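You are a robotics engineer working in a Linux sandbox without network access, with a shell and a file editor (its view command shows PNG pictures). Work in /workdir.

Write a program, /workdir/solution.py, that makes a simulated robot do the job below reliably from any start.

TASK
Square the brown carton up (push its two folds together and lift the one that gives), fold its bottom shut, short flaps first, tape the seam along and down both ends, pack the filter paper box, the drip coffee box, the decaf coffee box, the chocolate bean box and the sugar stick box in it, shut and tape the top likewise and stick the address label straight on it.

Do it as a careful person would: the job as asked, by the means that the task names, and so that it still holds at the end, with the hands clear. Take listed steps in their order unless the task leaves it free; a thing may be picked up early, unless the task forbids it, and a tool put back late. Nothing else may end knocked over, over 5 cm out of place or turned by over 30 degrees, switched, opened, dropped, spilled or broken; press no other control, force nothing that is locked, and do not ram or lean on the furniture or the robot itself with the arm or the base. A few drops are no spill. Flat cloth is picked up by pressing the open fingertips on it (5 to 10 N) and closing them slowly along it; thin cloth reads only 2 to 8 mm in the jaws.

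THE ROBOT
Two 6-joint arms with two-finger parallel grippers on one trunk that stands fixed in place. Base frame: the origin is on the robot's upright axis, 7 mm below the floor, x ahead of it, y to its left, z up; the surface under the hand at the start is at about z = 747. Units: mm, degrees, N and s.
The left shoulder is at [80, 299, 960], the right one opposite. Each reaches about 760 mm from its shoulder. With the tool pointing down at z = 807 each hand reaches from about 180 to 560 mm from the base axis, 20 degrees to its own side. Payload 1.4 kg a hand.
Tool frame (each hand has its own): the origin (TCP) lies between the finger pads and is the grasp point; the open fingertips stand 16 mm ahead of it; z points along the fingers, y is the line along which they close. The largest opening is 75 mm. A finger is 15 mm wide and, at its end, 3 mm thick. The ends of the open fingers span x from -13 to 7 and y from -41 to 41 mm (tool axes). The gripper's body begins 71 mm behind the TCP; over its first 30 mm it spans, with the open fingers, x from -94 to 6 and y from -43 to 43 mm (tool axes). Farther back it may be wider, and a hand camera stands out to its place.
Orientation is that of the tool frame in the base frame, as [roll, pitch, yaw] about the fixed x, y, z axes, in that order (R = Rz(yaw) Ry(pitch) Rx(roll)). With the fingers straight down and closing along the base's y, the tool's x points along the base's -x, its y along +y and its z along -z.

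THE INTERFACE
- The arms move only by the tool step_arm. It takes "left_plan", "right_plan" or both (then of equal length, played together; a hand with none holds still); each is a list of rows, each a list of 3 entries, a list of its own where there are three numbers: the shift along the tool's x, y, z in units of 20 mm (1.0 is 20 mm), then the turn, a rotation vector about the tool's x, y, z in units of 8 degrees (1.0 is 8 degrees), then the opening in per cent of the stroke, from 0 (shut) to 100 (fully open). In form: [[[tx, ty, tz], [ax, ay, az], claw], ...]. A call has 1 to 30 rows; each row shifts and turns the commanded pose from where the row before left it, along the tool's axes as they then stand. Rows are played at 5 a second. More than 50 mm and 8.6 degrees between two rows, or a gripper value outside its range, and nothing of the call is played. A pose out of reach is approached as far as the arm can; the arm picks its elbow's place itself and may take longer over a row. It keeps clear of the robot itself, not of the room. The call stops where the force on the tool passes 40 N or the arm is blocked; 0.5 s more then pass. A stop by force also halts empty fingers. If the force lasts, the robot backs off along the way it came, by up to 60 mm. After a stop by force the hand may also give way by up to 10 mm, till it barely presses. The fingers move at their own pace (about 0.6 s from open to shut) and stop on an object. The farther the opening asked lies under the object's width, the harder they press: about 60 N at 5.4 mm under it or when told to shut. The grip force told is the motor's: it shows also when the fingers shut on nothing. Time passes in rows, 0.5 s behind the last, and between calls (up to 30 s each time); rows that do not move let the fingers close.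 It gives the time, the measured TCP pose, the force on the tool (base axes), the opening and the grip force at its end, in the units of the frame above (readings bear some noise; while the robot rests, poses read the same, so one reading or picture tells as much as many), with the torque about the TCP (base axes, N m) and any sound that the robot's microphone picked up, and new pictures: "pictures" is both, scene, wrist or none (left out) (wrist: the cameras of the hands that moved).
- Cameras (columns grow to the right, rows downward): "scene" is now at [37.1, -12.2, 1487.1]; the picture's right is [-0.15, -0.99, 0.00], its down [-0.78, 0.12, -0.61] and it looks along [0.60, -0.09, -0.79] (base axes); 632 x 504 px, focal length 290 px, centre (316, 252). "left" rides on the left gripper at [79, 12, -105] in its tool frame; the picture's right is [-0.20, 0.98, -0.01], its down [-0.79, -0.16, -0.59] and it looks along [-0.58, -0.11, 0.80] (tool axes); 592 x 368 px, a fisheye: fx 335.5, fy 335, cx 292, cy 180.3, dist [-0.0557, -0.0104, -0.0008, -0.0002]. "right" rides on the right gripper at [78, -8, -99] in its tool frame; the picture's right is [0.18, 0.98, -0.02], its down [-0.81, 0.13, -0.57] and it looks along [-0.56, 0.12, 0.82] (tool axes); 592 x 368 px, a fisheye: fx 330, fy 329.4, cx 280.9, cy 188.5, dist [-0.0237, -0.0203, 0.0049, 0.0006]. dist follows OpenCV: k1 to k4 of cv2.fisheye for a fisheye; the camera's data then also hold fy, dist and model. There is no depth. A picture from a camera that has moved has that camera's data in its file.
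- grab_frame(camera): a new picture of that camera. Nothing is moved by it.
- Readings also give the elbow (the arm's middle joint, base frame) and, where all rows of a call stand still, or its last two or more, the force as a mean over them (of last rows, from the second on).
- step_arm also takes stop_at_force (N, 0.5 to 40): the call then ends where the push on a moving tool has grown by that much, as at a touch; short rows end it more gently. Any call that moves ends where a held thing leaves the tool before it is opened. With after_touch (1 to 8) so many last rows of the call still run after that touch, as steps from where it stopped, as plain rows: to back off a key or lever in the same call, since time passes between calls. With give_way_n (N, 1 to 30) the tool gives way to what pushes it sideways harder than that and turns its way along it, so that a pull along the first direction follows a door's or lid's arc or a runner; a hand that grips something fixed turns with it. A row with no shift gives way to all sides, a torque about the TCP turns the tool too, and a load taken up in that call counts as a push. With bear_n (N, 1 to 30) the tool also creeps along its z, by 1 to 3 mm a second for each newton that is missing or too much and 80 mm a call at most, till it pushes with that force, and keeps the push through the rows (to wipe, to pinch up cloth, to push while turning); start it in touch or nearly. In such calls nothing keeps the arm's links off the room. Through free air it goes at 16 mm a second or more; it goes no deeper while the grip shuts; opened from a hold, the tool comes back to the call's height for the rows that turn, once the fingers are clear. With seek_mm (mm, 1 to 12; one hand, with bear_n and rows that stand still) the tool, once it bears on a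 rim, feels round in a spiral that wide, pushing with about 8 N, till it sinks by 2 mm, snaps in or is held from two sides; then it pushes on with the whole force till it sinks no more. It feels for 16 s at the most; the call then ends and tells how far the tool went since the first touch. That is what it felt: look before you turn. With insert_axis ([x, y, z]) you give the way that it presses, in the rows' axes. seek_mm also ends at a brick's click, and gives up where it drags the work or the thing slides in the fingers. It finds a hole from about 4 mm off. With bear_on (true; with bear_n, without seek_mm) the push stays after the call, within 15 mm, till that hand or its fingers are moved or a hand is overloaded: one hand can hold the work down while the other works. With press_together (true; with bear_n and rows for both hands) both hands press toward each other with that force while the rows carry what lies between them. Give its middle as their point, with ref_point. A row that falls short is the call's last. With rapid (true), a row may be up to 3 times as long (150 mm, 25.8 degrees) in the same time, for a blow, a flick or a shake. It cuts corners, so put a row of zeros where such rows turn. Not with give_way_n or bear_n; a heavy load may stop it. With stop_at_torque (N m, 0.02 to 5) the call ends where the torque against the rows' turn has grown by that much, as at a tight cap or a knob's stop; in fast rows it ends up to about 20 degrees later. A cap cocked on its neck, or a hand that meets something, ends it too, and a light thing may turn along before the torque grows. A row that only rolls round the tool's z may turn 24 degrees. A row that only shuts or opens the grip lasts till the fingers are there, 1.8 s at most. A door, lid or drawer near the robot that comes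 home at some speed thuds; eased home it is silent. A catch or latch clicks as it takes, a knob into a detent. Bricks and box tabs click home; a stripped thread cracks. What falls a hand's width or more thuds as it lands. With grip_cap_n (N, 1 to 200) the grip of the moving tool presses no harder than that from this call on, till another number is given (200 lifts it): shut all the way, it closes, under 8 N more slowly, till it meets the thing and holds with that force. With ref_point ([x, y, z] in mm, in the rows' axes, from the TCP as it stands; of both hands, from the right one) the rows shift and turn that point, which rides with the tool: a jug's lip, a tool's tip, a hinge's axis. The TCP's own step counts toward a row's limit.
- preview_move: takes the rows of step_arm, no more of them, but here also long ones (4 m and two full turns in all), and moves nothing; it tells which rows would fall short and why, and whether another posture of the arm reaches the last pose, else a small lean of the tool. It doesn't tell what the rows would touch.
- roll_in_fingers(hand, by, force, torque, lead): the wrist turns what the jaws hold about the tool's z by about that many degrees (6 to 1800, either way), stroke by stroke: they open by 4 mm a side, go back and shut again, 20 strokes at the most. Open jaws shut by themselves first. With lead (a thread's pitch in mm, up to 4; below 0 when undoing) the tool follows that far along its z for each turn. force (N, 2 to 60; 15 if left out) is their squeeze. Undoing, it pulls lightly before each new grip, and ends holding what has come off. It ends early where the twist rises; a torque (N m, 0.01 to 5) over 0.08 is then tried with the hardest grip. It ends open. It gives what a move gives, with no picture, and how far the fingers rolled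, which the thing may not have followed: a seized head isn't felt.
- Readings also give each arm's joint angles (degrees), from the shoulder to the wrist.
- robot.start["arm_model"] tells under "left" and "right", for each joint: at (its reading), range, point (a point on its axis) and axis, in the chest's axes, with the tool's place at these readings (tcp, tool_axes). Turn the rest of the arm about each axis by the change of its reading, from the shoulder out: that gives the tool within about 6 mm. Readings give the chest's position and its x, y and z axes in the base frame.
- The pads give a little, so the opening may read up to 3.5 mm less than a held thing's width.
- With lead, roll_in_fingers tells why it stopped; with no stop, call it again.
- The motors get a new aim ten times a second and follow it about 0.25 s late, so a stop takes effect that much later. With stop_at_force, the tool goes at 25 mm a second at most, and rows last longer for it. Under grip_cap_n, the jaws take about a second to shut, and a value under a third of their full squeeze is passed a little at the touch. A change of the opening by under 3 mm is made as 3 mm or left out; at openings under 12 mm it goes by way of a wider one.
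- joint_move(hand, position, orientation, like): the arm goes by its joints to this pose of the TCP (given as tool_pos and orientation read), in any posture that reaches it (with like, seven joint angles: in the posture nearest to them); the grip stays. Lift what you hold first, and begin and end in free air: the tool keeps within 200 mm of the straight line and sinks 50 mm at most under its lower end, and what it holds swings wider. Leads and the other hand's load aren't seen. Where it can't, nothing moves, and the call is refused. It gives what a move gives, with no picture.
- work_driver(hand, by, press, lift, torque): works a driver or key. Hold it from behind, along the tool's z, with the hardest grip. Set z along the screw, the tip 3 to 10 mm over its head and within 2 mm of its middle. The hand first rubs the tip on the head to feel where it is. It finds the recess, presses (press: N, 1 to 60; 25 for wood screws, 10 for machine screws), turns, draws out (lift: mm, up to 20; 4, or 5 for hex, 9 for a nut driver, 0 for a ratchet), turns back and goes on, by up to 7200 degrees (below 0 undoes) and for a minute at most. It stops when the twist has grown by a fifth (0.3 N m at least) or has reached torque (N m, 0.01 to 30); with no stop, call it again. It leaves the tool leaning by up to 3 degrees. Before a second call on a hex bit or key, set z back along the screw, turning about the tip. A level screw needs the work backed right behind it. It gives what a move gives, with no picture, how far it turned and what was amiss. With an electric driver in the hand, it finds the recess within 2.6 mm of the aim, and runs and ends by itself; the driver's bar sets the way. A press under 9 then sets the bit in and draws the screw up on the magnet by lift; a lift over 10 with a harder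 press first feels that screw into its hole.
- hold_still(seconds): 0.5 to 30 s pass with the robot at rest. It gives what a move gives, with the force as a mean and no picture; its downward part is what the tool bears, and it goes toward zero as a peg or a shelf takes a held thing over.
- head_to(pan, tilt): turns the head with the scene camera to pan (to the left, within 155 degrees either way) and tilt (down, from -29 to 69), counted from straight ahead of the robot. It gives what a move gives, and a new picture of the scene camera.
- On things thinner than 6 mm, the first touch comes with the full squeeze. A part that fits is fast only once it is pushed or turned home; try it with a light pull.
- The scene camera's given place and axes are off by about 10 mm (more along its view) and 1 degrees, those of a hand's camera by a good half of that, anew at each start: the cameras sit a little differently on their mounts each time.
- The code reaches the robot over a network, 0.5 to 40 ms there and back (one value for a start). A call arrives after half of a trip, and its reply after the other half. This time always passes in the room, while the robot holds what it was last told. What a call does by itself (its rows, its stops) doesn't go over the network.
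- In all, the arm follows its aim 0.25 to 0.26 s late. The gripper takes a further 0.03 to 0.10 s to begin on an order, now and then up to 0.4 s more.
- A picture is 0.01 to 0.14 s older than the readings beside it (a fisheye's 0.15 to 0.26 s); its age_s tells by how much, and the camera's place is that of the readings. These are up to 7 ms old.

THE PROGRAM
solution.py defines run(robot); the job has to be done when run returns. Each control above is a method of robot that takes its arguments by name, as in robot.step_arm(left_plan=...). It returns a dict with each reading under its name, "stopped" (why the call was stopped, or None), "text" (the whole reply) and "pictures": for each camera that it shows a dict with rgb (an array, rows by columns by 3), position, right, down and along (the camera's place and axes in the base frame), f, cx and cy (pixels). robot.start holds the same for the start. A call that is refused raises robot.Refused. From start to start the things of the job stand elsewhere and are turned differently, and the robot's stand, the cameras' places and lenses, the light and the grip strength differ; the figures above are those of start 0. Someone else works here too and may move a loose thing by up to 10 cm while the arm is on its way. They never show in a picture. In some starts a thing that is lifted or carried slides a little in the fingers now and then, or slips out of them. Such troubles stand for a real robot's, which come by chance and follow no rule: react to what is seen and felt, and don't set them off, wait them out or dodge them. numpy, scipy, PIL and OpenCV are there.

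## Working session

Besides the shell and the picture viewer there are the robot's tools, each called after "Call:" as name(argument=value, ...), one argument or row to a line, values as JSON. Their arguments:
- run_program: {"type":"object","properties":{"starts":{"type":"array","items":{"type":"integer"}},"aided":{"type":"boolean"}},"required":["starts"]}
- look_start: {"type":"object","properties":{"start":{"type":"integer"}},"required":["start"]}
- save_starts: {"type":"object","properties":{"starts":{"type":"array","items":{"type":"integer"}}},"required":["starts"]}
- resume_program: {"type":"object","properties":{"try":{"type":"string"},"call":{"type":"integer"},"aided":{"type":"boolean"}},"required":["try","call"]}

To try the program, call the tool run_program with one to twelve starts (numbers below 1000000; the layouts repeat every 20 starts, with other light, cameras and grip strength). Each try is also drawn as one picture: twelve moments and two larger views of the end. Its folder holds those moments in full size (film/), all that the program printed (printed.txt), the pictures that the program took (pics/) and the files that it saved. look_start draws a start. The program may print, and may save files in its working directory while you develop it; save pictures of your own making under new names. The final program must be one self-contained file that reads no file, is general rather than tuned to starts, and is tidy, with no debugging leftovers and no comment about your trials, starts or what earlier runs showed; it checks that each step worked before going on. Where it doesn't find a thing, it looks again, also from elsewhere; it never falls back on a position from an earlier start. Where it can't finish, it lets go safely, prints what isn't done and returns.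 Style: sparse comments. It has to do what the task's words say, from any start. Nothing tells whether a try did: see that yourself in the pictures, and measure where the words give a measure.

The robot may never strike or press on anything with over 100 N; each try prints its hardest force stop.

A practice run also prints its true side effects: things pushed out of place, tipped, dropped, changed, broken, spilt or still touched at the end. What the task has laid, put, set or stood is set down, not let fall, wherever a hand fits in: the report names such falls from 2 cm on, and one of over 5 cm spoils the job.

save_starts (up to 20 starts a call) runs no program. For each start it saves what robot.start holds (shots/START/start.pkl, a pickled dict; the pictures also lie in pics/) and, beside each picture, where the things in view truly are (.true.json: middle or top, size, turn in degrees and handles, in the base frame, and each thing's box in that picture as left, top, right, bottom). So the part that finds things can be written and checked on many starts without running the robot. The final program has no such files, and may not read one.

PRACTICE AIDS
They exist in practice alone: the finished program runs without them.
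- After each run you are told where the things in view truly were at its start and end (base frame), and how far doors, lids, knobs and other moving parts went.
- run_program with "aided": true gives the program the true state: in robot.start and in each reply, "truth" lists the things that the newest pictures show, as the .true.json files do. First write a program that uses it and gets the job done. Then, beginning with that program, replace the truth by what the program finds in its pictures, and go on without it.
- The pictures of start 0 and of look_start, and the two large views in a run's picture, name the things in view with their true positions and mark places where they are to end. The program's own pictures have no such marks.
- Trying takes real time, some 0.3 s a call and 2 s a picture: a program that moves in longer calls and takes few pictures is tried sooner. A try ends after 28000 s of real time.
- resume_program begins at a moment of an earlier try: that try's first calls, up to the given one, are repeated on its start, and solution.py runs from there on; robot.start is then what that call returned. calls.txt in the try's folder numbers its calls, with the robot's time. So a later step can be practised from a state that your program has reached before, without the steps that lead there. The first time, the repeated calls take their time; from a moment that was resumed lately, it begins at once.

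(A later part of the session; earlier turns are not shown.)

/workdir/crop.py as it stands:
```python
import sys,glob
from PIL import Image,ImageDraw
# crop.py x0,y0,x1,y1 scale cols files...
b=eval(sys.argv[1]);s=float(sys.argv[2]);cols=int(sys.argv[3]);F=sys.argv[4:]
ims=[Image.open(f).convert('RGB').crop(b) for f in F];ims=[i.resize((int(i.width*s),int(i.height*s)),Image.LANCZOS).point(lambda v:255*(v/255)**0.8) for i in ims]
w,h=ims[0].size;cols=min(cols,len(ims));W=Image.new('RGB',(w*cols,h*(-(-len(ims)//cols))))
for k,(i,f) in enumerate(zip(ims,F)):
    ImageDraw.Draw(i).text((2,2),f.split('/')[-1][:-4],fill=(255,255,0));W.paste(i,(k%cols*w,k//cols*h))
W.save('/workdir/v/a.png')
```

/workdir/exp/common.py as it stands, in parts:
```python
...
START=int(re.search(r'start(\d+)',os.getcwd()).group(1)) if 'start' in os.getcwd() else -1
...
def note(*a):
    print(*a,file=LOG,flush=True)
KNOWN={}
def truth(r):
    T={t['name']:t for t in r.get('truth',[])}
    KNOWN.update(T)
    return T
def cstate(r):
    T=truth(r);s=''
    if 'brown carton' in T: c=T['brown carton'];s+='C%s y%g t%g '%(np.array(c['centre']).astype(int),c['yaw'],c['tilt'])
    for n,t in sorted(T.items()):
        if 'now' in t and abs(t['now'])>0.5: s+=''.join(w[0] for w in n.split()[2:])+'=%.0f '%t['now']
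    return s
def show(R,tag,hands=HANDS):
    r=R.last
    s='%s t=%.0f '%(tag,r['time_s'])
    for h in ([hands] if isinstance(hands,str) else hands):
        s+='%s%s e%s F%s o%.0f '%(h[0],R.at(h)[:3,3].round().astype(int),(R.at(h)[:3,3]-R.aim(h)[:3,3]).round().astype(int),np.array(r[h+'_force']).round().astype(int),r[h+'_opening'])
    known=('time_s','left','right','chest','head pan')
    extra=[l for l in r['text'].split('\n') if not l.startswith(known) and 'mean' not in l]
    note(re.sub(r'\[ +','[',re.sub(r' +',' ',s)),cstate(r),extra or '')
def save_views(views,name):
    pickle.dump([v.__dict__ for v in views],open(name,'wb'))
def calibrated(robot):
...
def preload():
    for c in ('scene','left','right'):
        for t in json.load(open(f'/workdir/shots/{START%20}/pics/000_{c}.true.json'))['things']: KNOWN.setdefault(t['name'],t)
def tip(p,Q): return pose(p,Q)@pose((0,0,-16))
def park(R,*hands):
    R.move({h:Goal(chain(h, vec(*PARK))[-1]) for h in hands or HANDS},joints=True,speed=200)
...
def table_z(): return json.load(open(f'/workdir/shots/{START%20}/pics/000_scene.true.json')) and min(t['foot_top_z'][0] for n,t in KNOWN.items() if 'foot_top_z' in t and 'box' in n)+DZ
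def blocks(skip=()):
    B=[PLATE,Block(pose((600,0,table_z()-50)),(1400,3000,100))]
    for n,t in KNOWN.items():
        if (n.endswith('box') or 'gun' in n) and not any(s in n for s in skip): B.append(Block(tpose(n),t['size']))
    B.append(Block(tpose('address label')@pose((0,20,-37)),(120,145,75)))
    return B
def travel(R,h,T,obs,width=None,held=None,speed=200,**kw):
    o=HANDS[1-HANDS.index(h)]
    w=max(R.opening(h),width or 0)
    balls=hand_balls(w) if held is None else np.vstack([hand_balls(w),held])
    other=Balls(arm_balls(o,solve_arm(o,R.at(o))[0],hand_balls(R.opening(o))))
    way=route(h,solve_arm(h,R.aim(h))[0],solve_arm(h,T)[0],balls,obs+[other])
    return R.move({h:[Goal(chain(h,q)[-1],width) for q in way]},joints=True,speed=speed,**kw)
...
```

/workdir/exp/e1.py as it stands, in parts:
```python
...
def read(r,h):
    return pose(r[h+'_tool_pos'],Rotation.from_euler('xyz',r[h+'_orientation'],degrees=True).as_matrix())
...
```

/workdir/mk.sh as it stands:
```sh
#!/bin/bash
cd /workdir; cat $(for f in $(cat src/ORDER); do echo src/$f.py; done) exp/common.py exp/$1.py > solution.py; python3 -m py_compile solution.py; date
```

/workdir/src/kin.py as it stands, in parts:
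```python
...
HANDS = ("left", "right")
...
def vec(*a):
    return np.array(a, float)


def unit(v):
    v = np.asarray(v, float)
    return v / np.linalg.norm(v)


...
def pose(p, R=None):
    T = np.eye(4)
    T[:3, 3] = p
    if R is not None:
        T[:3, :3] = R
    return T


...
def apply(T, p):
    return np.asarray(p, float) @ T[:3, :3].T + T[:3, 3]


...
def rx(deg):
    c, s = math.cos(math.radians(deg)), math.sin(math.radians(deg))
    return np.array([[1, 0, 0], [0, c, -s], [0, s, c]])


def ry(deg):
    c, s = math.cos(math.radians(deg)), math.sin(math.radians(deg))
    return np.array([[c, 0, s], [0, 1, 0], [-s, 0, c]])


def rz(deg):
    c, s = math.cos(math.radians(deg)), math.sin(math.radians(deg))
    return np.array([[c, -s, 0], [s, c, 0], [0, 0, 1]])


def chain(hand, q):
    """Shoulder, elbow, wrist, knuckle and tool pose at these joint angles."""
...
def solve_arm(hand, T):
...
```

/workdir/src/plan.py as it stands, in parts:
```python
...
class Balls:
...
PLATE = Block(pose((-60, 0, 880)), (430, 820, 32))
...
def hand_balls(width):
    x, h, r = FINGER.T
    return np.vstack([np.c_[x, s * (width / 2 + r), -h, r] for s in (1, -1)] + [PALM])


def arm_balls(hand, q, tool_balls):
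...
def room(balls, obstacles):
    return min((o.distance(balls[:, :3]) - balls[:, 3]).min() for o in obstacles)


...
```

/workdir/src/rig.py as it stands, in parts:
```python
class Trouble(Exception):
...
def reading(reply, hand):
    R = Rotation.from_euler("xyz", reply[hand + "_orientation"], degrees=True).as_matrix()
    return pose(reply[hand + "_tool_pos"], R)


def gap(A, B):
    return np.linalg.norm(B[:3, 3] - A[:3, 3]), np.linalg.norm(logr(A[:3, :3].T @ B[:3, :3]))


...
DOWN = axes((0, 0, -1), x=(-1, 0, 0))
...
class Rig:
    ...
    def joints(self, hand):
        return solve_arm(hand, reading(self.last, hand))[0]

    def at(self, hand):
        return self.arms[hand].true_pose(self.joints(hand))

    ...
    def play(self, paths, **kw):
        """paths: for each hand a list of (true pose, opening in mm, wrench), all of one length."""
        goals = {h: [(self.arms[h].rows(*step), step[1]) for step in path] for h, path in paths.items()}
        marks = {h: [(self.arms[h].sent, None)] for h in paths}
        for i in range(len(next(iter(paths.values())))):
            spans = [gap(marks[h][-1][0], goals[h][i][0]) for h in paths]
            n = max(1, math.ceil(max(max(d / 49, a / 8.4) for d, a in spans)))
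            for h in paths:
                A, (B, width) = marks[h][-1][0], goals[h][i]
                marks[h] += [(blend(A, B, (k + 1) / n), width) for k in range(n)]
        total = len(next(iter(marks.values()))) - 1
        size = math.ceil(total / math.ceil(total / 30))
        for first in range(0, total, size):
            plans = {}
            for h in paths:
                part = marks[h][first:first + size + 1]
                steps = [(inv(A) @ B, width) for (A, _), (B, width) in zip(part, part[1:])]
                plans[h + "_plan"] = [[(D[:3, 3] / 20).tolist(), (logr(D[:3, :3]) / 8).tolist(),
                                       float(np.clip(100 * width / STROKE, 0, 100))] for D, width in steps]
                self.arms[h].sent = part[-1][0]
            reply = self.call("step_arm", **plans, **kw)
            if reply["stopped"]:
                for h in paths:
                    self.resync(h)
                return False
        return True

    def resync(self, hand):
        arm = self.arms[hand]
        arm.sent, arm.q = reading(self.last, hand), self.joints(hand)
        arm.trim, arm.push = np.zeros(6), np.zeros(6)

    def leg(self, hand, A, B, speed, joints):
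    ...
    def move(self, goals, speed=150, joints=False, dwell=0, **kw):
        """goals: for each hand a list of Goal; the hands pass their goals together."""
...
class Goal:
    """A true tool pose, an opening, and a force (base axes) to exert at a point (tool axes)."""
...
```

```bash
cd /workdir && cat > an5.py <<'E'
from dev import *
ROLLER=vec(140,-47,0)
def gun_at(roller,seam,lean): return pose(roller,rz(seam)@ry(90-lean)@rx(90))@pose(-ROLLER)
def score(x,y,seam,H,top,hand='right'):
    c=vec(x,y,top);d=rz(seam)[:,0];m=99
    for s,z,leans in ((125,-45,(5,)),(-125,-45,(55,)),(125,-10,(5,)),(0,12,(20,30,45)),(-122,0,(55,)),(-130,-45,(20,))):
        b=-99
        for l in leans:
            G=gun_at(c+s*d+(0,0,z),seam,l)
            q,k=solve_arm(hand,G@H)
            if k>0:
                B=np.vstack([arm_balls(hand,q,hand_balls(22)),np.r_[apply(G,(-150,-18,0)),18]])
                sh,el=chain(hand,q)[:2]
                own=Balls(np.array([np.r_[sh+k*(el-sh),45] for k in np.linspace(-0.1,1,7)]))
                k=min(k,room(B,[PLATE])/2,room(np.vstack([B[:48],B[-1:]]),[own])/2)
            b=max(b,k)
        m=min(m,b)
        if m<-10: break
    return m
if __name__=='__main__':
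  for th in (-20,0,20):
    H=pose((-50,-18,0),ry(-th)@rz(180)@DOWN)
    print('th',th)
    for x in (300,340,380,420,460,500):
        print('  x',x,*['y%4d:%3d@%3d'%(y,*max((min(score(x,y,s,H,top) for top in (925,845)),s) for s in range(20,200,10))) for y in (-100,-50,0,50,100,150)])
E
python3 an5.py
```

```text
th -20
  x 300 y-100:-70@190 y -50:-79@190 y   0:-49@ 20 y  50:-34@ 20 y 100:-24@ 20 y 150:-11@ 30
  x 340 y-100:-73@190 y -50:-82@190 y   0:-99@190 y  50:-27@ 20 y 100:-23@ 30 y 150:-31@ 30
  x 380 y-100:-76@190 y -50:-86@190 y   0:-99@190 y  50:-78@ 20 y 100:-14@ 20 y 150:-21@ 20
  x 420 y-100:-81@190 y -50:-92@190 y   0:-99@190 y  50:-31@ 20 y 100:-34@ 20 y 150:-41@ 20
  x 460 y-100:-87@190 y -50:-99@190 y   0:-99@190 y  50:-52@ 20 y 100:-55@ 20 y 150:-60@ 20
  x 500 y-100:-95@190 y -50:-99@190 y   0:-99@190 y  50:-99@190 y 100:-75@ 20 y 150:-80@ 20
th 0
  x 300 y-100:-65@190 y -50:-74@190 y   0:-75@ 20 y  50:-18@ 30 y 100:-27@ 20 y 150:-12@ 20
  x 340 y-100:-67@190 y -50:-77@190 y   0:-66@ 20 y  50:-91@ 60 y 100:-23@ 20 y 150:-11@ 20
  x 380 y-100:-69@190 y -50:-81@190 y   0:-91@ 50 y  50:-33@ 20 y 100:-15@ 30 y 150:-11@ 20
  x 420 y-100:-73@190 y -50:-91@130 y   0:-91@150 y  50:-19@ 20 y 100:-15@ 20 y 150:-27@ 20
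  x 460 y-100:-79@190 y -50:-91@ 30 y   0:-91@ 20 y  50:-22@ 20 y 100:-32@ 20 y 150:-44@ 20
  x 500 y-100:-91@140 y -50:-91@150 y   0:-91@170 y  50:-40@ 20 y 100:-50@ 20 y 150:-61@ 20
th 20
  x 300 y-100:-25@ 20 y -50:-30@ 30 y   0:-17@ 20 y  50: -8@ 20 y 100:-12@ 20 y 150:-13@ 20
  x 340 y-100:-31@ 20 y -50:-32@ 30 y   0:-28@ 20 y  50:-12@ 20 y 100:-19@ 20 y 150:-28@ 20
  x 380 y-100:-32@ 20 y -50:-29@ 20 y   0:-28@ 20 y  50:-30@ 20 y 100:-36@ 20 y 150:-44@ 20
  x 420 y-100:-49@ 20 y -50:-47@ 20 y   0:-47@ 20 y  50:-49@ 20 y 100:-53@ 20 y 150:-61@ 20
  x 460 y-100:-67@ 20 y -50:-66@ 20 y   0:-66@ 20 y  50:-67@ 20 y 100:-72@ 20 y 150:-78@ 20
  x 500 y-100:-76@190 y -50:-75@190 y   0:-75@190 y  50:-74@190 y 100:-85@190 y 150:-96@ 20
```

```bash
cd /workdir && sed -i 's/range(20,200,10)/range(-170,30,10)/' an5.py && python3 an5.py && python3 - <<'E'
from an5 import *
for th in (0,10,20):
  H=pose((-50,-18,0),ry(-th)@rz(180)@DOWN)
  for seam in (-90,-70,-45,-20):
    print('th',th,'seam',seam,*[(x,[int(min(score(x,y,seam,H,top) for top in (925,845))) for y in (-100,-30,40,110)]) for x in (380,440,500)])
E
```

```text
th -20
  x 300 y-100:-44@-40 y -50:-35@-30 y   0:-28@-30 y  50:-20@-20 y 100:-12@-10 y 150: -9@-20
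  x 340 y-100:-36@-40 y -50:-29@-40 y   0:-22@-30 y  50:-15@-20 y 100:-11@-30 y 150: -8@-20
  x 380 y-100:-29@-50 y -50:-23@-40 y   0:-17@-30 y  50:-11@-20 y 100: -9@-30 y 150: -7@-20
  x 420 y-100:-22@-50 y -50:-17@-40 y   0:-12@-30 y  50: -9@-40 y 100: -7@-30 y 150: -5@-20
  x 460 y-100:-16@-40 y -50:-11@-30 y   0: -9@-50 y  50: -6@-40 y 100: -4@-30 y 150: -3@-20
  x 500 y-100:-10@-50 y -50: -9@-60 y   0: -5@-50 y  50: -3@-50 y 100:  0@-60 y 150: -1@-20
th 0
  x 300 y-100: -1@-100 y -50:  0@-90 y   0: -5@-90 y  50: -7@-10 y 100: -6@  0 y 150: -5@ 10
  x 340 y-100:  1@-80 y -50:  4@-80 y   0:  5@-80 y  50: -4@-10 y 100: -5@  0 y 150: -5@ 10
  x 380 y-100: 11@-70 y -50: 11@-70 y   0: 11@-70 y  50:  7@-70 y 100:  1@-60 y 150:  0@  0
  x 420 y-100: 14@-80 y -50: 15@-80 y   0: 11@-60 y  50: 11@-60 y 100:  6@-60 y 150:  6@-50
  x 460 y-100: 23@-80 y -50: 21@-80 y   0: 14@-70 y  50: 11@-40 y 100: 11@-40 y 150: 11@-40
  x 500 y-100: 26@-80 y -50: 24@-70 y   0: 18@-70 y  50: 15@-60 y 100: 12@-50 y 150: 11@-40
th 20
  x 300 y-100: -6@-10 y -50:  0@  0 y   0: -5@ 10 y  50: -6@ 10 y 100: -6@ 10 y 150: -6@ 10
  x 340 y-100:  0@-10 y -50: -5@  0 y   0: -6@-50 y  50: -1@ 10 y 100: -6@-30 y 150: -6@  0
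  x 380 y-100: -2@-80 y -50: -2@-70 y   0:  0@  0 y  50: -6@  0 y 100: -6@  0 y 150: -6@-30
  x 420 y-100: 15@-70 y -50:  7@-70 y   0:  3@-60 y  50: -3@-10 y 100: -3@-10 y 150: -6@-20
  x 460 y-100: 22@-60 y -50: 22@-60 y   0: 13@-50 y  50: 13@-50 y 100:  7@-40 y 150:  3@-40
  x 500 y-100: 31@-60 y -50: 31@-50 y   0: 31@-50 y  50: 19@-40 y 100: 12@-40 y 150:  1@-40
th 0 seam -90 (380, [4, 1, -28, -62]) (440, [14, -7, -36, -69]) (500, [11, -15, -47, -79])
th 0 seam -70 (380, [11, 11, 11, -18]) (440, [12, 12, 7, -22]) (500, [23, 24, 0, -29])
th 0 seam -45 (380, [-9, -9, -9, -9]) (440, [3, 9, 9, 9]) (500, [6, 11, 11, 11])
th 0 seam -20 (380, [-24, -8, -10, -10]) (440, [-23, -7, 0, 0]) (500, [-15, -4, 4, 9])
th 10 seam -90 (380, [8, -21, -58, -95]) (440, [3, -24, -58, -92]) (500, [-7, -33, -65, -98])
th 10 seam -70 (380, [2, 2, -6, -36]) (440, [25, 22, -10, -39]) (500, [32, 15, -12, -45])
th 10 seam -45 (380, [-13, -13, -13, -13]) (440, [8, 8, 8, 8]) (500, [22, 23, 23, 22])
th 10 seam -20 (380, [-1, -13, -13, -13]) (440, [-2, 4, 4, 4]) (500, [1, 10, 5, -3])
th 20 seam -90 (380, [-30, -68, -99, -99]) (440, [-25, -62, -99, -99]) (500, [-29, -63, -98, -99])
th 20 seam -70 (380, [-2, -3, -31, -66]) (440, [19, -1, -29, -63]) (500, [25, -6, -33, -66])
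th 20 seam -45 (380, [-6, -6, -6, -6]) (440, [0, 0, 0, 0]) (500, [29, 29, 27, 5])
th 20 seam -20 (380, [-6, -6, -6, -6]) (440, [0, 0, 0, 0]) (500, [-7, -6, -10, -11])
```

```bash
cd /workdir
python3 - <<'E'
s=open('exp/common.py').read()
s=s.replace("""    known=('time_s','left','right','chest','head pan')
    extra=[l for l in r['text'].split('\\n') if not l.startswith(known) and 'mean' not in l]
    note(re.sub(r'\\[ +','[',re.sub(r' +',' ',s)),cstate(r),extra or '')""","""    note(re.sub(r'\\[ +','[',re.sub(r' +',' ',s)),cstate(r))""")
s+='''
_call=Rig.call
NCALL=[0]
def call(self,name,**kw):
    r=_call(self,name,**kw);NCALL[0]+=1;truth(r)
    extra=[l for l in r['text'].split('\\n') if not re.match(r'(time_s|left_|right_|chest|head pan)',l) and 'mean' not in l and 'picture' not in l.lower()]
    if extra and name!='grab_frame': note('  !call',NCALL[0],name,r['stopped'],extra)
    return r
Rig.call=call
def carton_frame():
    c=KNOWN['brown carton inside']
    return pose((c['top'][0],c['top'][1],table_z()),rz(c['yaw']+90))@pose((44.5,0,0))
'''
open('exp/common.py','w').write(s)
E
cat > exp/e9.py <<'E'
def run(robot):
    R=calibrated(robot);preload()
    if START==0:
        r=R.call('step_arm',left_plan=[[[-2,0,0],[0,0,0],100]]*6);note(list(r.keys()));note(r['text'][-700:])
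        R.resync('left');T=reading(R.last,'left')@pose((30,0,20))
        r=R.call('joint_move',hand='left',position=T[:3,3].tolist(),orientation=R.last['left_orientation']);R.arms['left'].sent=T
        note(gap(T,reading(r,'left')),r['time_s']);park(R,'left');show(R,'resync')
    C=carton_frame();z0=C[2,3]
    RL=rx(-55)@ry(-10)@DOWN
    RR=rx({0:15,3:0,12:15,18:0}[START])@ry(-15)@DOWN
    L=lambda y,z: C@tip((0,y,z),RL)
    Rr=lambda y,z: C@tip((0,y,z),RR)
    travel(R,'left',L(125,50),blocks(),0);travel(R,'right',Rr(-275,70),blocks(),0)
    R.move({'left':L(125,1),'right':Rr(-275,0)},speed=60)
    R.move({'left':Goal(L(125,1),push=(0,0,-3)),'right':Goal(Rr(-275,0),push=(0,0,-3))},dwell=2);show(R,'touch')
    zl,zr=[apply(R.at(h),(0,0,16))[2]-z0 for h in HANDS];note(zl,zr)
    R.move({'left':L(111,zl),'right':Rr(-262,zr+1)},speed=30,pictures='scene');show(R,'in')
    def both(a,F,dn=2):
        y=-112-150*math.cos(math.radians(a));z=150*math.sin(math.radians(a))
        d=C[:3,:3]@unit((0,112-y,-z))*F
        return Goal(L(111,zl),push=-d*(1,1,0)+(0,0,-dn)),Goal(Rr(y,zr+z-min(a,60)/6),push=d)
    def do(*G,**kw): R.move({'left':[g[0] for g in G],'right':[g[1] for g in G]},**kw)
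    do(both(0,6),both(20,6),both(40,3),speed=40);show(R,'lifted')
    span=lambda: np.linalg.norm(apply(R.at('left'),(0,0,16))-apply(R.at('right'),(0,0,16)))
    for F in range(6,34,3):
        G=[both(40,F)]*2+[both(40,3)]*2
        R.play({h:[(g[i].T,0,g[i].push) for g in G] for i,h in enumerate(HANDS)});show(R,'pulse %d span %.0f'%(F,span()))
        if span()<358: break
    R.call('grab_frame',camera='scene')
    for a in (60,75,90,105,115,125):
        do(both(a,2),speed=40,pictures='scene' if a==125 else 'none');show(R,'arc %d'%a)
    for a in (105,90,75,60,45):
        do(both(a,0),speed=40);show(R,'arc %d'%a)
    R.move({'left':L(140,30),'right':Rr(-240,130)},speed=40,pictures='scene');show(R,'off')
E
./mk.sh e9
```

```text
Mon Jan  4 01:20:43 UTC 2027
```

Call:
run_program(
  starts=[0,3,12],
  aided=true,
)

```text
start 0: the program ran to its end; ended at 45 s after 27 calls; force stops 0; side effects: none; picture: runs/013_start0/film.png
truly, at the start (base frame, mm): brown carton middle [436.0, 54.0, 748.0], turned -94.0 degrees; filter paper box middle [618.0, 102.0, 761.0], turned 123.0 degrees; brown carton inside top [392.0, 57.0, 825.0], turned -94.0 degrees; drip coffee box middle [556.0, 224.0, 767.0], turned -10.0 degrees; decaf coffee box middle [620.0, 367.0, 767.0], turned 90.0 degrees; chocolate bean box middle [439.0, 298.0, 764.0], turned 178.0 degrees; sugar stick box middle [324.0, 360.0, 762.0], turned 8.0 degrees; address label middle [374.0, -428.0, 822.0], turned -94.0 degrees; brown carton back bottom flap middle [338.0, -90.0, 758.0], turned to 0.0 degrees (shut 90.0, open 0.0); brown carton front bottom flap middle [348.0, 60.0, 748.0], turned to 0.0 degrees (shut 90.0, open 0.0); brown carton back wall middle [427.0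, -95.0, 758.0], turned to 178.0 degrees (shut 90.0, open 0.0); brown carton left bottom flap middle [354.0, 95.0, 755.0], turned to 0.0 degrees (shut 90.0, open 0.0); brown carton left wall middle [439.0, 89.0, 755.0], turned to 2.0 degrees (shut 90.0, open 0.0); brown carton back top flap middle [516.0, -101.0, 758.0], turned to 0.0 degrees (shut 90.0, open 0.0); brown carton front top flap middle [525.0, 49.0, 748.0], turned to 0.0 degrees (shut 90.0, open 0.0); brown carton left top flap middle [523.0, 84.0, 755.0], turned to 0.0 degrees (shut 90.0, open 0.0)
truly, at the end (base frame, mm): brown carton middle [438.0, 74.0, 748.0], turned -94.0 degrees; filter paper box middle [618.0, 102.0, 761.0], turned 123.0 degrees; brown carton inside top [393.0, 77.0, 825.0], turned -94.0 degrees; drip coffee box middle [564.0, 205.0, 767.0], turned -1.0 degrees; decaf coffee box middle [620.0, 367.0, 767.0], turned 90.0 degrees; chocolate bean box middle [439.0, 298.0, 764.0], turned 179.0 degrees; sugar stick box middle [324.0, 360.0, 762.0], turned 8.0 degrees; address label middle [374.0, -428.0, 822.0], turned -94.0 degrees; brown carton left wall middle [440.0, 109.0, 755.0], turned to 2.0 degrees (shut 90.0, open 0.0); brown carton left top flap middle [525.0, 104.0, 755.0], turned to 0.0 degrees (shut 90.0, open 0.0); brown carton left bottom flap middle [355.0, 115.0, 755.0], turned to 0.0 degrees (shut 90.0, open 0.0); brown carton front top flap middle [526.0, 68.0, 748.0], turned to -0.0 degrees (shut 90.0, open 0.0); red tape gun middle [468.0, -283.0, 776.0], turned 6.0 degrees; brown carton front bottom flap middle [349.0, 80.0, 748.0], turned to 0.0 degrees (shut 90.0, open 0.0); brown carton right wall middle [425.0, -111.0, 751.0], turned to 2.0 degrees (shut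 90.0, open 0.0); brown carton back wall middle [428.0, -75.0, 758.0], turned to 178.0 degrees (shut 90.0, open 0.0)
truly, parts that move: brown carton back bottom flap turns from 90 (shut) to 0 (open) degrees: 0 at the start, 0 to 0 on the way, 0 at the end; brown carton front bottom flap turns from 90 (shut) to 0 (open) degrees: 0 at the start, 0 to 0 on the way, 0 at the end; brown carton back wall turns from 90 (shut) to 0 (open) degrees: 178 at the start, 178 to 178 on the way, 178 at the end; brown carton left bottom flap turns from 90 (shut) to 0 (open) degrees: 0 at the start, 0 to 0 on the way, 0 at the end; brown carton left wall turns from 90 (shut) to 0 (open) degrees: 2 at the start, 2 to 2 on the way, 2 at the end; brown carton back top flap turns from 90 (shut) to 0 (open) degrees: 0 at the start, 0 to 0 on the way, 0 at the end; brown carton front top flap turns from 90 (shut) to 0 (open) degrees: 0 at the start, 0 to 0 on the way, -0 at the end; brown carton left top flap turns from 90 (shut) to 0 (open) degrees: 0 at the start, 0 to 0 on the way, 0 at the end

start 3: the program crashed; ended at 5 s after 4 calls; force stops 0; side effects: none; picture: runs/013_start3/film.png
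truly, at the start (base frame, mm): filter paper box middle [716.0, 393.0, 748.0], turned -115.0 degrees; brown carton inside top [426.0, 255.0, 812.0], turned -113.0 degrees; drip coffee box middle [608.0, 492.0, 754.0], turned 43.0 degrees; decaf coffee box middle [312.0, 315.0, 754.0], turned -84.0 degrees; chocolate bean box middle [344.0, 473.0, 751.0], turned 62.0 degrees; sugar stick box middle [660.0, 116.0, 749.0], turned 47.0 degrees; address label middle [539.0, -366.0, 809.0], turned -76.0 degrees; brown carton left bottom flap middle [403.0, 303.0, 742.0], turned to 0.0 degrees (shut 90.0, open 0.0); brown carton front bottom flap middle [386.0, 272.0, 735.0], turned to 0.0 degrees (shut 90.0, open 0.0); red tape gun middle [467.0, -182.0, 763.0], turned -4.0 degrees; label feeder middle [571.0, -358.0, 771.0], turned -76.0 degrees; brown carton back bottom flap middle [326.0, 135.0, 744.0], turned to 0.0 degrees (shut 90.0, open 0.0); brown carton left wall middle [481.0, 269.0, 742.0], turned to 2.0 degrees (shut 90.0, open 0.0); brown carton right bottom flap middle [316.0, 101.0, 738.0], turned to -0.0 degrees (shut 90.0, open 0.0); brown carton back wall middle [408.0, 99.0, 744.0], turned to 178.0 degrees (shut 90.0, open 0.0); brown carton right wall middle [394.0, 67.0, 738.0], turned to 2.0 degrees (shut 90.0, open 0.0)
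truly, at the end (base frame, mm): filter paper box middle [716.0, 393.0, 748.0], turned -115.0 degrees; brown carton inside top [426.0, 255.0, 812.0], turned -113.0 degrees; drip coffee box middle [608.0, 492.0, 754.0], turned 43.0 degrees; decaf coffee box middle [312.0, 315.0, 754.0], turned -84.0 degrees; chocolate bean box middle [344.0, 473.0, 751.0], turned 62.0 degrees; sugar stick box middle [660.0, 116.0, 749.0], turned 47.0 degrees; address label middle [539.0, -366.0, 809.0], turned -76.0 degrees; brown carton left bottom flap middle [403.0, 303.0, 742.0], turned to 0.0 degrees (shut 90.0, open 0.0); brown carton front bottom flap middle [386.0, 272.0, 735.0], turned to 0.0 degrees (shut 90.0, open 0.0); label feeder middle [571.0, -358.0, 771.0], turned -76.0 degrees; roast sample tin middle [475.0, -684.0, 765.0], turned -87.0 degrees; brown carton left wall middle [481.0, 269.0, 742.0], turned to 2.0 degrees (shut 90.0, open 0.0); red tape gun middle [467.0, -182.0, 763.0], turned -4.0 degrees; brown carton back bottom flap middle [326.0, 135.0, 744.0], turned to 0.0 degrees (shut 90.0, open 0.0); roast sample tin middle [479.0, -759.0, 765.0], turned -87.0 degrees; riser knob middle [565.0, -676.0, 743.0], turned -87.0 degrees
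truly, parts that move: brown carton left bottom flap turns from 90 (shut) to 0 (open) degrees: 0 at the start, 0 to 0 on the way, 0 at the end; brown carton front bottom flap turns from 90 (shut) to 0 (open) degrees: 0 at the start, 0 to 0 on the way, 0 at the end; brown carton back bottom flap turns from 90 (shut) to 0 (open) degrees: 0 at the start, 0 to 0 on the way, 0 at the end; brown carton left wall turns from 90 (shut) to 0 (open) degrees: 2 at the start, 2 to 2 on the way, 2 at the end; brown carton right bottom flap turns from 90 (shut) to 0 (open) degrees: -0 at the start, -0 to -0 on the way, -0 at the end; brown carton back wall turns from 90 (shut) to 0 (open) degrees: 178 at the start, 178 to 178 on the way, 178 at the end; brown carton right wall turns from 90 (shut) to 0 (open) degrees: 2 at the start, 2 to 2 on the way, 2 at the end; brown carton left top flap turns from 90 (shut) to 0 (open) degrees: 0 at the start, 0 to 0 on the way, 0 at the end
Traceback (most recent call last):
  File "solution.py", line 783, in run
    travel(R,'left',L(125,50),blocks(),0);travel(R,'right',Rr(-275,70),blocks(),0)
    ~~~~~~^^^^^^^^^^^^^^^^^^^^^^^^^^^^^^^
  File "solution.py", line 732, in travel
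    return R.move({h:[Goal(chain(h,q)[-1],width) for q in way]},joints=True,speed=speed,**kw)
           ~~~~~~^^^^^^^^^^^^^^^^^^^^^^^^^^^^^^^^^^^^^^^^^^^^^^^^^^^^^^^^^^^^^^^^^^^^^^^^^^^^
  File "solution.py", line 325, in move
    self.arms[h].motor_angles(g.T)
    ~~~~~~~~~~~~~~~~~~~~~~~~~^^^^^
  File "solution.py", line 233, in motor_angles
    raise Trouble("the %s hand cannot reach %s" % (self.hand, T[:3, 3].round()))
<run_path>.Trouble: the left hand cannot reach [455. 343. 791.]

start 12: the program ran to its end; ended at 39 s after 26 calls; force stops 1, the hardest at 40 N; side effects: none; picture: runs/013_start12/film.png
truly, at the start (base frame, mm): brown carton middle [280.0, 79.0, 743.0], turned -79.0 degrees; filter paper box middle [360.0, 432.0, 756.0], turned 28.0 degrees; brown carton inside top [236.0, 70.0, 820.0], turned -79.0 degrees; drip coffee box middle [377.0, 313.0, 762.0], turned -94.0 degrees; decaf coffee box middle [479.0, 166.0, 762.0], turned 111.0 degrees; chocolate bean box middle [286.0, 245.0, 759.0], turned -6.0 degrees; sugar stick box middle [581.0, 259.0, 757.0], turned -60.0 degrees; address label middle [305.0, -480.0, 817.0], turned -111.0 degrees; brown carton back wall middle [310.0, -68.0, 753.0], turned to 178.0 degrees (shut 90.0, open 0.0); brown carton back bottom flap middle [223.0, -86.0, 753.0], turned to 0.0 degrees (shut 90.0, open 0.0); brown carton back top flap middle [397.0, -51.0, 753.0], turned to 0.0 degrees (shut 90.0, open 0.0); brown carton front bottom flap middle [193.0, 61.0, 743.0], turned to 0.0 degrees (shut 90.0, open 0.0); brown carton left top flap middle [356.0, 130.0, 750.0], turned to 0.0 degrees (shut 90.0, open 0.0); brown carton left wall middle [273.0, 113.0, 750.0], turned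 to 2.0 degrees (shut 90.0, open 0.0); brown carton left bottom flap middle [190.0, 96.0, 750.0], turned to 0.0 degrees (shut 90.0, open 0.0); brown carton front top flap middle [367.0, 96.0, 743.0], turned to 0.0 degrees (shut 90.0, open 0.0)
truly, at the end (base frame, mm): brown carton middle [278.0, 113.0, 743.0], turned -82.0 degrees; filter paper box middle [360.0, 432.0, 756.0], turned 28.0 degrees; brown carton inside top [234.0, 106.0, 820.0], turned -82.0 degrees; drip coffee box middle [377.0, 313.0, 762.0], turned -94.0 degrees; decaf coffee box middle [479.0, 166.0, 762.0], turned 111.0 degrees; chocolate bean box middle [274.0, 250.0, 759.0], turned 4.0 degrees; sugar stick box middle [581.0, 259.0, 757.0], turned -60.0 degrees; address label middle [305.0, -480.0, 817.0], turned -111.0 degrees; brown carton right wall middle [305.0, -71.0, 746.0], turned to 2.0 degrees (shut 90.0, open 0.0); brown carton left top flap middle [357.0, 160.0, 750.0], turned to 0.0 degrees (shut 90.0, open 0.0); brown carton right bottom flap middle [221.0, -83.0, 746.0], turned to -0.0 degrees (shut 90.0, open 0.0); brown carton left wall middle [273.0, 147.0, 750.0], turned to 2.0 degrees (shut 90.0, open 0.0); brown carton back wall middle [300.0, -36.0, 753.0], turned to 178.0 degrees (shut 90.0, open 0.0); brown carton right top flap middle [389.0, -58.0, 746.0], turned to -0.0 degrees (shut 90.0, open 0.0); brown carton back bottom flap middle [212.0, -49.0, 753.0], turned to 0.0 degrees (shut 90.0, open 0.0); brown carton front top flap middle [366.0, 126.0, 743.0], turned to 0.0 degrees (shut 90.0, open 0.0)
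truly, parts that move: brown carton back wall turns from 90 (shut) to 0 (open) degrees: 178 at the start, 178 to 178 on the way, 178 at the end; brown carton back bottom flap turns from 90 (shut) to 0 (open) degrees: 0 at the start, 0 to 0 on the way, 0 at the end; brown carton back top flap turns from 90 (shut) to 0 (open) degrees: 0 at the start, 0 to 0 on the way, 0 at the end; brown carton front bottom flap turns from 90 (shut) to 0 (open) degrees: 0 at the start, 0 to 0 on the way, 0 at the end; brown carton left top flap turns from 90 (shut) to 0 (open) degrees: 0 at the start, 0 to 0 on the way, 0 at the end; brown carton left wall turns from 90 (shut) to 0 (open) degrees: 2 at the start, 2 to 2 on the way, 2 at the end; brown carton left bottom flap turns from 90 (shut) to 0 (open) degrees: 0 at the start, 0 to 0 on the way, 0 at the end; brown carton front top flap turns from 90 (shut) to 0 (open) degrees: 0 at the start, 0 to 0 on the way, 0 at the end
```

```bash
cd /workdir && ./L 3 600 | sed -E 's/ [lr]\[[-0-9 ]*\]//g; s/ o0//g; s/ t=[0-9]*//; s/ bw=[0-9]*//; s/ rw=[0-9]*//'
```

```text
runs/013_start0
  !call 1 step_arm None ["left joints allow a turn about the tool's z of: [130.0, -120.0]"]
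  !call 2 step_arm None ["right joints allow a turn about the tool's z of: [120.0, -120.0]"]
  !call 5 step_arm None ['left hand out of reach, approached as far as the arm can: row 4 (row 4: joint 4 at its end (1 is at the shoulder); short by 10.0 mm and 0.0 degrees)', "left joints allow a turn about the tool's z of: [120.0, -110.0]"]
['stopped', 'text', 'time_s', 'left_tool_pos', 'left_orientation', 'left_force', 'left_wrist_torque', 'left_opening', 'left_finger_force', 'left_joint angles', 'left_elbow', 'left hand out of reach, approached as far as the arm can', 'right_tool_pos', 'right_orientation', 'right_force', 'right_wrist_torque', 'right_opening', 'right_finger_force', 'right_joint angles', 'right_elbow', "left joints allow a turn about the tool's z of", 'chest position', 'chest axes', 'head pan, tilt', 'truth', 'pictures']
 45.3, 0.0, 38.1, 86.3, 89.3, 4.3]
left_elbow: [226.7, 424.0, 1146.2]
left hand out of reach, approached as far as the arm can: row 4 (row 4: joint 4 at its end (1 is at the shoulder); short by 10.0 mm and 0.0 degrees)
right_tool_pos: [288.1, -463.7, 962.9]
right_orientation: [179.1, 5.7, 143.1]
right_force: [0.0, -0.3, 0.3]
right_wrist_torque: [-0.01, 0.03, -0.01]
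right_opening: 75.1
right_finger_force: 0.0
right_joint angles: [-36.2, 6.3, 0.0, 101.1, 66.9, 89.2, 0.7]
right_elbow: [99.1, -329.1, 1222.0]
left joints allow a turn about the tool's z of: [120.0, -110.0]
chest position: [0.1, 0.1, 960.1]
chest axes: [[1.0, 0.0, 0.0], [0.0, 1.0, 0.0], [0.0, 0.0, 1.0]]
head pan, tilt: [-0.1, 56.0]
(np.float64(3.9386466686417507), np.float64(1.1298614813998835)) 8.5
  !call 7 step_arm None ["left joints allow a turn about the tool's z of: [130.0, -110.0]"]
resync e[1 -1 1] F[2 2 1] o75 e[-2 1 0] F[1 0 0] o75  C[436  54 748] y-94 t0 
  !call 8 step_arm None ["left joints allow a turn about the tool's z of: [130.0, -110.0]"]
  !call 9 step_arm None ["right joints allow a turn about the tool's z of: [100.0, -140.0]"]
  !call 10 step_arm None ["left joints allow a turn about the tool's z of: [130.0, -110.0]", "right joints allow a turn about the tool's z of: [100.0, -140.0]"]
  !call 11 step_arm None ["left joints allow a turn about the tool's z of: [130.0, -110.0]", "right joints allow a turn about the tool's z of: [100.0, -140.0]"]
touch e[5 -1 8] F[-2 -1 6] e[-4 1 -1] F[-2 -2 8]  C[436  54 748] y-94 t0 lw=2 
8.939760239455723 -0.7760129012569905
  !call 12 step_arm None ["left joints allow a turn about the tool's z of: [130.0, -110.0]", "right joints allow a turn about the tool's z of: [100.0, -140.0]"]
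in e[1 -1 2] F[2 0 0] e[-4 -10 0] F[-3 -4 8]  C[436  54 748] y-94 t0 lw=2 
  !call 13 step_arm None ["left joints allow a turn about the tool's z of: [130.0, -110.0]", "right joints allow a turn about the tool's z of: [90.0, -150.0]"]
lifted e[-5 -10 2] F[1 2 3] e[-2 14 2] F[-2 0 0]  C[438  74 748] y-94 t0 lw=2 
  !call 14 step_arm None ["left joints allow a turn about the tool's z of: [130.0, -110.0]", "right joints allow a turn about the tool's z of: [90.0, -140.0]"]
pulse 6 span 320 e[-6 -11 2] F[0 0 3] e[-2 17 4] F[-1 0 0]  C[438  74 748] y-94 t0 lw=2 
  !call 16 step_arm None ["left joints allow a turn about the tool's z of: [130.0, -110.0]", "right joints allow a turn about the tool's z of: [90.0, -150.0]"]
arc 60 e[-5 -10 1] F[0 0 2] e[-2 8 1] F[-1 -1 -2]  C[438  74 748] y-94 t0 lw=2 
  !call 17 step_arm None ["left joints allow a turn about the tool's z of: [130.0, -110.0]", "right joints allow a turn about the tool's z of: [80.0, -160.0]"]
arc 75 e[-5 -9 1] F[-1 0 6] e[-2 8 -1] F[-2 -2 0]  C[438  74 748] y-94 t0 lw=2 
  !call 18 step_arm None ["left joints allow a turn about the tool's z of: [130.0, -110.0]", "right joints allow a turn about the tool's z of: [80.0, -160.0]"]
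arc 90 e[-5 -9 1] F[0 -1 3] e[-2 8 -2] F[-1 -1 0]  C[438  74 748] y-94 t0 lw=2 
  !call 19 step_arm None ["left joints allow a turn about the tool's z of: [130.0, -110.0]", "right joints allow a turn about the tool's z of: [70.0, -160.0]"]
arc 105 e[-5 -9 1] F[-1 0 3] e[-3 6 -3] F[-1 -1 0]  C[438  74 748] y-94 t0 lw=2 
  !call 20 step_arm None ["left joints allow a turn about the tool's z of: [130.0, -110.0]", "right joints allow a turn about the tool's z of: [70.0, -170.0]"]
arc 115 e[-5 -9 1] F[1 1 2] e[-3 6 -3] F[-2 -1 -1]  C[438  74 748] y-94 t0 lw=2 
  !call 21 step_arm None ["left joints allow a turn about the tool's z of: [130.0, -110.0]", "right joints allow a turn about the tool's z of: [70.0, -170.0]"]
arc 125 e[-5 -9 1] F[0 -1 2] e[-4 6 -4] F[-2 -1 1]  C[438  74 748] y-94 t0 lw=2 
  !call 22 step_arm None ["left joints allow a turn about the tool's z of: [130.0, -110.0]", "right joints allow a turn about the tool's z of: [80.0, -160.0]"]
arc 105 e[-3 -6 0] F[1 0 3] e[1 -1 -1] F[2 1 0]  C[438  74 748] y-94 t0 lw=2 
  !call 23 step_arm None ["left joints allow a turn about the tool's z of: [130.0, -110.0]", "right joints allow a turn about the tool's z of: [80.0, -160.0]"]
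arc 90 e[-3 -6 0] F[-1 1 3] e[-2 -2 -2] F[2 0 -1]  C[438  74 748] y-94 t0 lw=2 
  !call 24 step_arm None ["left joints allow a turn about the tool's z of: [130.0, -110.0]", "right joints allow a turn about the tool's z of: [90.0, -150.0]"]
arc 75 e[-3 -6 -1] F[-1 0 4] e[-2 -1 -1] F[2 0 0]  C[438  74 748] y-94 t0 lw=2 
  !call 25 step_arm None ["left joints allow a turn about the tool's z of: [130.0, -110.0]", "right joints allow a turn about the tool's z of: [90.0, -150.0]"]
arc 60 e[-3 -5 -1] F[-1 0 4] e[-2 -1 -1] F[0 0 0]  C[438  74 748] y-94 t0 lw=2 
  !call 26 step_arm None ["left joints allow a turn about the tool's z of: [130.0, -110.0]", "right joints allow a turn about the tool's z of: [100.0, -140.0]"]
arc 45 e[-2 -5 -1] F[0 0 4] e[-1 -1 0] F[1 0 0]  C[438  74 748] y-94 t0 lw=2 
  !call 27 step_arm None ["left joints allow a turn about the tool's z of: [120.0, -120.0]", "right joints allow a turn about the tool's z of: [100.0, -140.0]"]
off e[-1 0 -3] F[-1 0 -1] e[0 -1 -1] F[0 1 -1]  C[438  74 748] y-94 t0 lw=2 
runs/013_start12
  !call 1 step_arm None ["left joints allow a turn about the tool's z of: [120.0, -120.0]"]
  !call 2 step_arm None ["right joints allow a turn about the tool's z of: [130.0, -120.0]"]
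  !call 5 step_arm None ["left hand out of reach, approached as far as the arm can: row 18 (row 18: the arm would meet the robot's body; short by 12.0 mm and 3.0 degrees)", "left joints allow a turn about the tool's z of: [130.0, -120.0]"]
  !call 6 step_arm None ["right joints allow a turn about the tool's z of: [120.0, -130.0]"]
  !call 7 step_arm stopped in row 6 (right hand): the force on the tool passed its limit at 40 N (the readings are from after the stop); the commanded pose is now the measured one ["left joints allow a turn about the tool's z of: [130.0, -120.0]", "right joints allow a turn about the tool's z of: [120.0, -130.0]", 'stops so far: 1, the hardest at 40 N', 'stopped in row 6 (right hand): the force on the tool passed its limit at 40 N (the readings are from after the stop); the commanded pose is now the measured one']
  !call 8 step_arm None ["left hand out of reach, approached as far as the arm can: row 1 (row 1: the arm would meet the robot's body; short by 7.0 mm and 2.0 degrees)", "left joints allow a turn about the tool's z of: [130.0, -120.0]", "right joints allow a turn about the tool's z of: [120.0, -130.0]", 'stops so far: 1, the hardest at 40 N']
touch e[75 28 28] F[1 3 5] e[-4 4 3] F[0 -2 9]  C[280  79 743] y-79 t0 lw=2 
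29.879376486649676 3.1307484528796294
  !call 9 step_arm None ["left hand out of reach, approached as far as the arm can: row 4 (row 4: the arm would meet the robot's body; short by 6.0 mm and 0.0 degrees)", "left joints allow a turn about the tool's z of: [130.0, 0.0]", "right joints allow a turn about the tool's z of: [120.0, -130.0]", 'stops so far: 1, the hardest at 40 N']
in e[59 31 12] F[0 1 -1] e[-3 0 1] F[1 -1 -1]  C[280  79 743] y-79 t0 lw=2 
  !call 10 step_arm None ["left hand out of reach, approached as far as the arm can: row 1 (row 1: the arm would meet the robot's body; short by 4.0 mm and 1.0 degrees)", "left joints allow a turn about the tool's z of: [130.0, 0.0]", "right joints allow a turn about the tool's z of: [110.0, -130.0]", 'stops so far: 1, the hardest at 40 N']
lifted e[59 31 12] F[1 0 -1] e[1 -25 -86] F[1 -1 0]  C[279  86 743] y-79 t0 lw=2 
  !call 11 step_arm None ["left hand out of reach, approached as far as the arm can: row 1 (row 1: the arm would meet the robot's body; short by 6.0 mm and 2.0 degrees)", "left joints allow a turn about the tool's z of: [130.0, 0.0]", "right joints allow a turn about the tool's z of: [110.0, -130.0]", 'stops so far: 1, the hardest at 40 N']
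pulse 6 span 380 e[59 31 12] F[1 0 -1] e[-2 -16 -84] F[2 0 0]  C[278  96 743] y-80 t0 lw=2 
  !call 12 step_arm None ["left hand out of reach, approached as far as the arm can: row 1 (row 1: the arm would meet the robot's body; short by 12.0 mm and 3.0 degrees)", "left joints allow a turn about the tool's z of: [130.0, 0.0]", "right joints allow a turn about the tool's z of: [110.0, -130.0]", 'stops so far: 1, the hardest at 40 N']
pulse 9 span 358 e[59 31 12] F[0 0 -1] e[-10 3 -77] F[0 -1 0]  C[278 112 744] y-82 t0 lw=2 
  !call 13 step_arm None ["left hand out of reach, approached as far as the arm can: row 1 (row 1: the arm would meet the robot's body; short by 17.0 mm and 5.0 degrees)", "left joints allow a turn about the tool's z of: [130.0, 0.0]", "right joints allow a turn about the tool's z of: [110.0, -130.0]", 'stops so far: 1, the hardest at 40 N']
pulse 12 span 327 e[59 31 12] F[0 0 -1] e[-19 32 -64] F[-1 0 1]  C[278 113 743] y-82 t0 lw=2 
  !call 15 step_arm None ["left joints allow a turn about the tool's z of: [130.0, -120.0]", "right joints allow a turn about the tool's z of: [100.0, -140.0]", 'stops so far: 1, the hardest at 40 N']
arc 60 e[56 31 11] F[0 0 -2] e[-22 18 -59] F[0 0 -1]  C[278 113 743] y-82 t0 lw=2 
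  !call 16 step_arm None ["left joints allow a turn about the tool's z of: [130.0, -120.0]", "right joints allow a turn about the tool's z of: [100.0, -150.0]", 'stops so far: 1, the hardest at 40 N']
arc 75 e[57 32 10] F[1 0 0] e[-26 14 -60] F[-1 0 -1]  C[278 113 743] y-82 t0 lw=2 
  !call 17 step_arm None ["left joints allow a turn about the tool's z of: [130.0, -120.0]", "right joints allow a turn about the tool's z of: [90.0, -150.0]", 'stops so far: 1, the hardest at 40 N']
arc 90 e[57 31 10] F[0 1 -1] e[-26 10 -49] F[0 0 0]  C[278 113 743] y-82 t0 lw=2 
  !call 18 step_arm None ["left joints allow a turn about the tool's z of: [130.0, -120.0]", "right joints allow a turn about the tool's z of: [80.0, -160.0]", 'stops so far: 1, the hardest at 40 N']
arc 105 e[57 32 10] F[1 1 -1] e[-26 12 -28] F[-1 -1 0]  C[278 113 743] y-82 t0 lw=2 
  !call 19 step_arm None ["left joints allow a turn about the tool's z of: [130.0, -120.0]", "right joints allow a turn about the tool's z of: [80.0, -160.0]", 'stops so far: 1, the hardest at 40 N']
arc 115 e[57 32 10] F[1 1 -1] e[-29 12 -22] F[0 -1 1]  C[278 113 743] y-82 t0 lw=2 
  !call 20 step_arm None ["left joints allow a turn about the tool's z of: [130.0, -120.0]", "right joints allow a turn about the tool's z of: [70.0, -170.0]", 'stops so far: 1, the hardest at 40 N']
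arc 125 e[57 32 10] F[0 0 -1] e[-32 14 -14] F[0 -1 0]  C[278 113 743] y-82 t0 lw=2 
  !call 21 step_arm None ["left joints allow a turn about the tool's z of: [130.0, -120.0]", "right joints allow a turn about the tool's z of: [80.0, -160.0]", 'stops so far: 1, the hardest at 40 N']
arc 105 e[59 33 9] F[-1 0 -1] e[-23 3 -33] F[1 2 0]  C[278 113 743] y-82 t0 lw=2 
  !call 22 step_arm None ["left joints allow a turn about the tool's z of: [130.0, -120.0]", "right joints allow a turn about the tool's z of: [90.0, -150.0]", 'stops so far: 1, the hardest at 40 N']
arc 90 e[59 33 9] F[1 0 0] e[-20 4 -44] F[1 0 0]  C[278 113 743] y-82 t0 lw=2 
  !call 23 step_arm None ["left joints allow a turn about the tool's z of: [130.0, -120.0]", "right joints allow a turn about the tool's z of: [100.0, -150.0]", 'stops so far: 1, the hardest at 40 N']
arc 75 e[59 33 9] F[1 0 -1] e[-17 9 -51] F[0 1 1]  C[278 113 743] y-82 t0 lw=2 
  !call 24 step_arm None ["left joints allow a turn about the tool's z of: [130.0, -120.0]", "right joints allow a turn about the tool's z of: [110.0, -140.0]", 'stops so far: 1, the hardest at 40 N']
arc 60 e[58 33 9] F[0 1 0] e[-16 15 -58] F[0 1 1]  C[278 113 743] y-82 t0 lw=2 
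  !call 25 step_arm None ["left joints allow a turn about the tool's z of: [130.0, -120.0]", "right joints allow a turn about the tool's z of: [110.0, -130.0]", 'stops so far: 1, the hardest at 40 N']
arc 45 e[58 33 9] F[1 1 0] e[-20 24 -75] F[0 0 0]  C[278 113 743] y-82 t0 lw=2 
  !call 26 step_arm None ["left joints allow a turn about the tool's z of: [120.0, -130.0]", "right joints allow a turn about the tool's z of: [120.0, -130.0]", 'stops so far: 1, the hardest at 40 N']
off e[65 32 15] F[-1 -2 0] e[-16 15 -80] F[0 0 -2]  C[278 113 743] y-82 t0 lw=2 
runs/013_start3
  !call 1 step_arm None ["left joints allow a turn about the tool's z of: [120.0, -120.0]"]
  !call 2 step_arm None ["right joints allow a turn about the tool's z of: [120.0, -120.0]"]
```

```bash
cd /workdir
python3 - <<'E'
s=open('exp/common.py').read()
s=s.replace("r'(time_s|left_|right_|chest|head pan)'","r'(time_s|left_|right_|chest|head pan|left joints|right joints|stops so|stopped)'")
s=s.replace("if extra and name!='grab_frame': note('  !call',NCALL[0],name,r['stopped'],extra)","if (extra or r['stopped']) and name!='grab_frame': note('  !call',NCALL[0],(r['stopped'] or '')[:90],*[e.replace('approached as far as the arm can','')[:130] for e in extra])")
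s+='''
def away(robot): robot.head_to(pan=150,tilt=-20)
'''
open('exp/common.py','w').write(s)
s=open('src/rig.py').read()
s=s.replace("""            if reply["stopped"]:
                for h in paths:
                    self.resync(h)
                return False
        return True

    def resync(self, hand):
        arm = self.arms[hand]
        arm.sent, arm.q = reading(self.last, hand), self.joints(hand)
        arm.trim, arm.push = np.zeros(6), np.zeros(6)
""","""            if reply["stopped"] or "out of reach" in reply["text"]:
                for h in paths:
                    self.resync(h)
                raise Trouble(reply["stopped"] or "an arm fell short of its goal")

    def resync(self, hand):
        arm = self.arms[hand]
        arm.sent, arm.q = reading(self.last, hand), self.joints(hand)
        arm.trim, arm.push = np.zeros(6), np.zeros(6)
        try:
            self.call("joint_move", hand=hand, position=list(self.last[hand + "_tool_pos"]),
                      orientation=list(self.last[hand + "_orientation"]), like=list(self.last[hand + "_joint angles"]))
        except self.robot.Refused as e:
            note("resync refused", e)
""")
open('src/rig.py','w').write(s)
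E
cat > exp/e10.py <<'E'
def run(robot):
    R=calibrated(robot);preload()
    for pan in (30,-30): R.call('head_to',pan=pan,tilt=50)
    json.dump(KNOWN,open('/workdir/cal/%d_truth.json'%START,'w'))
    away(robot)
E
./mk.sh e10
```

```text
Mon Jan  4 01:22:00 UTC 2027
```

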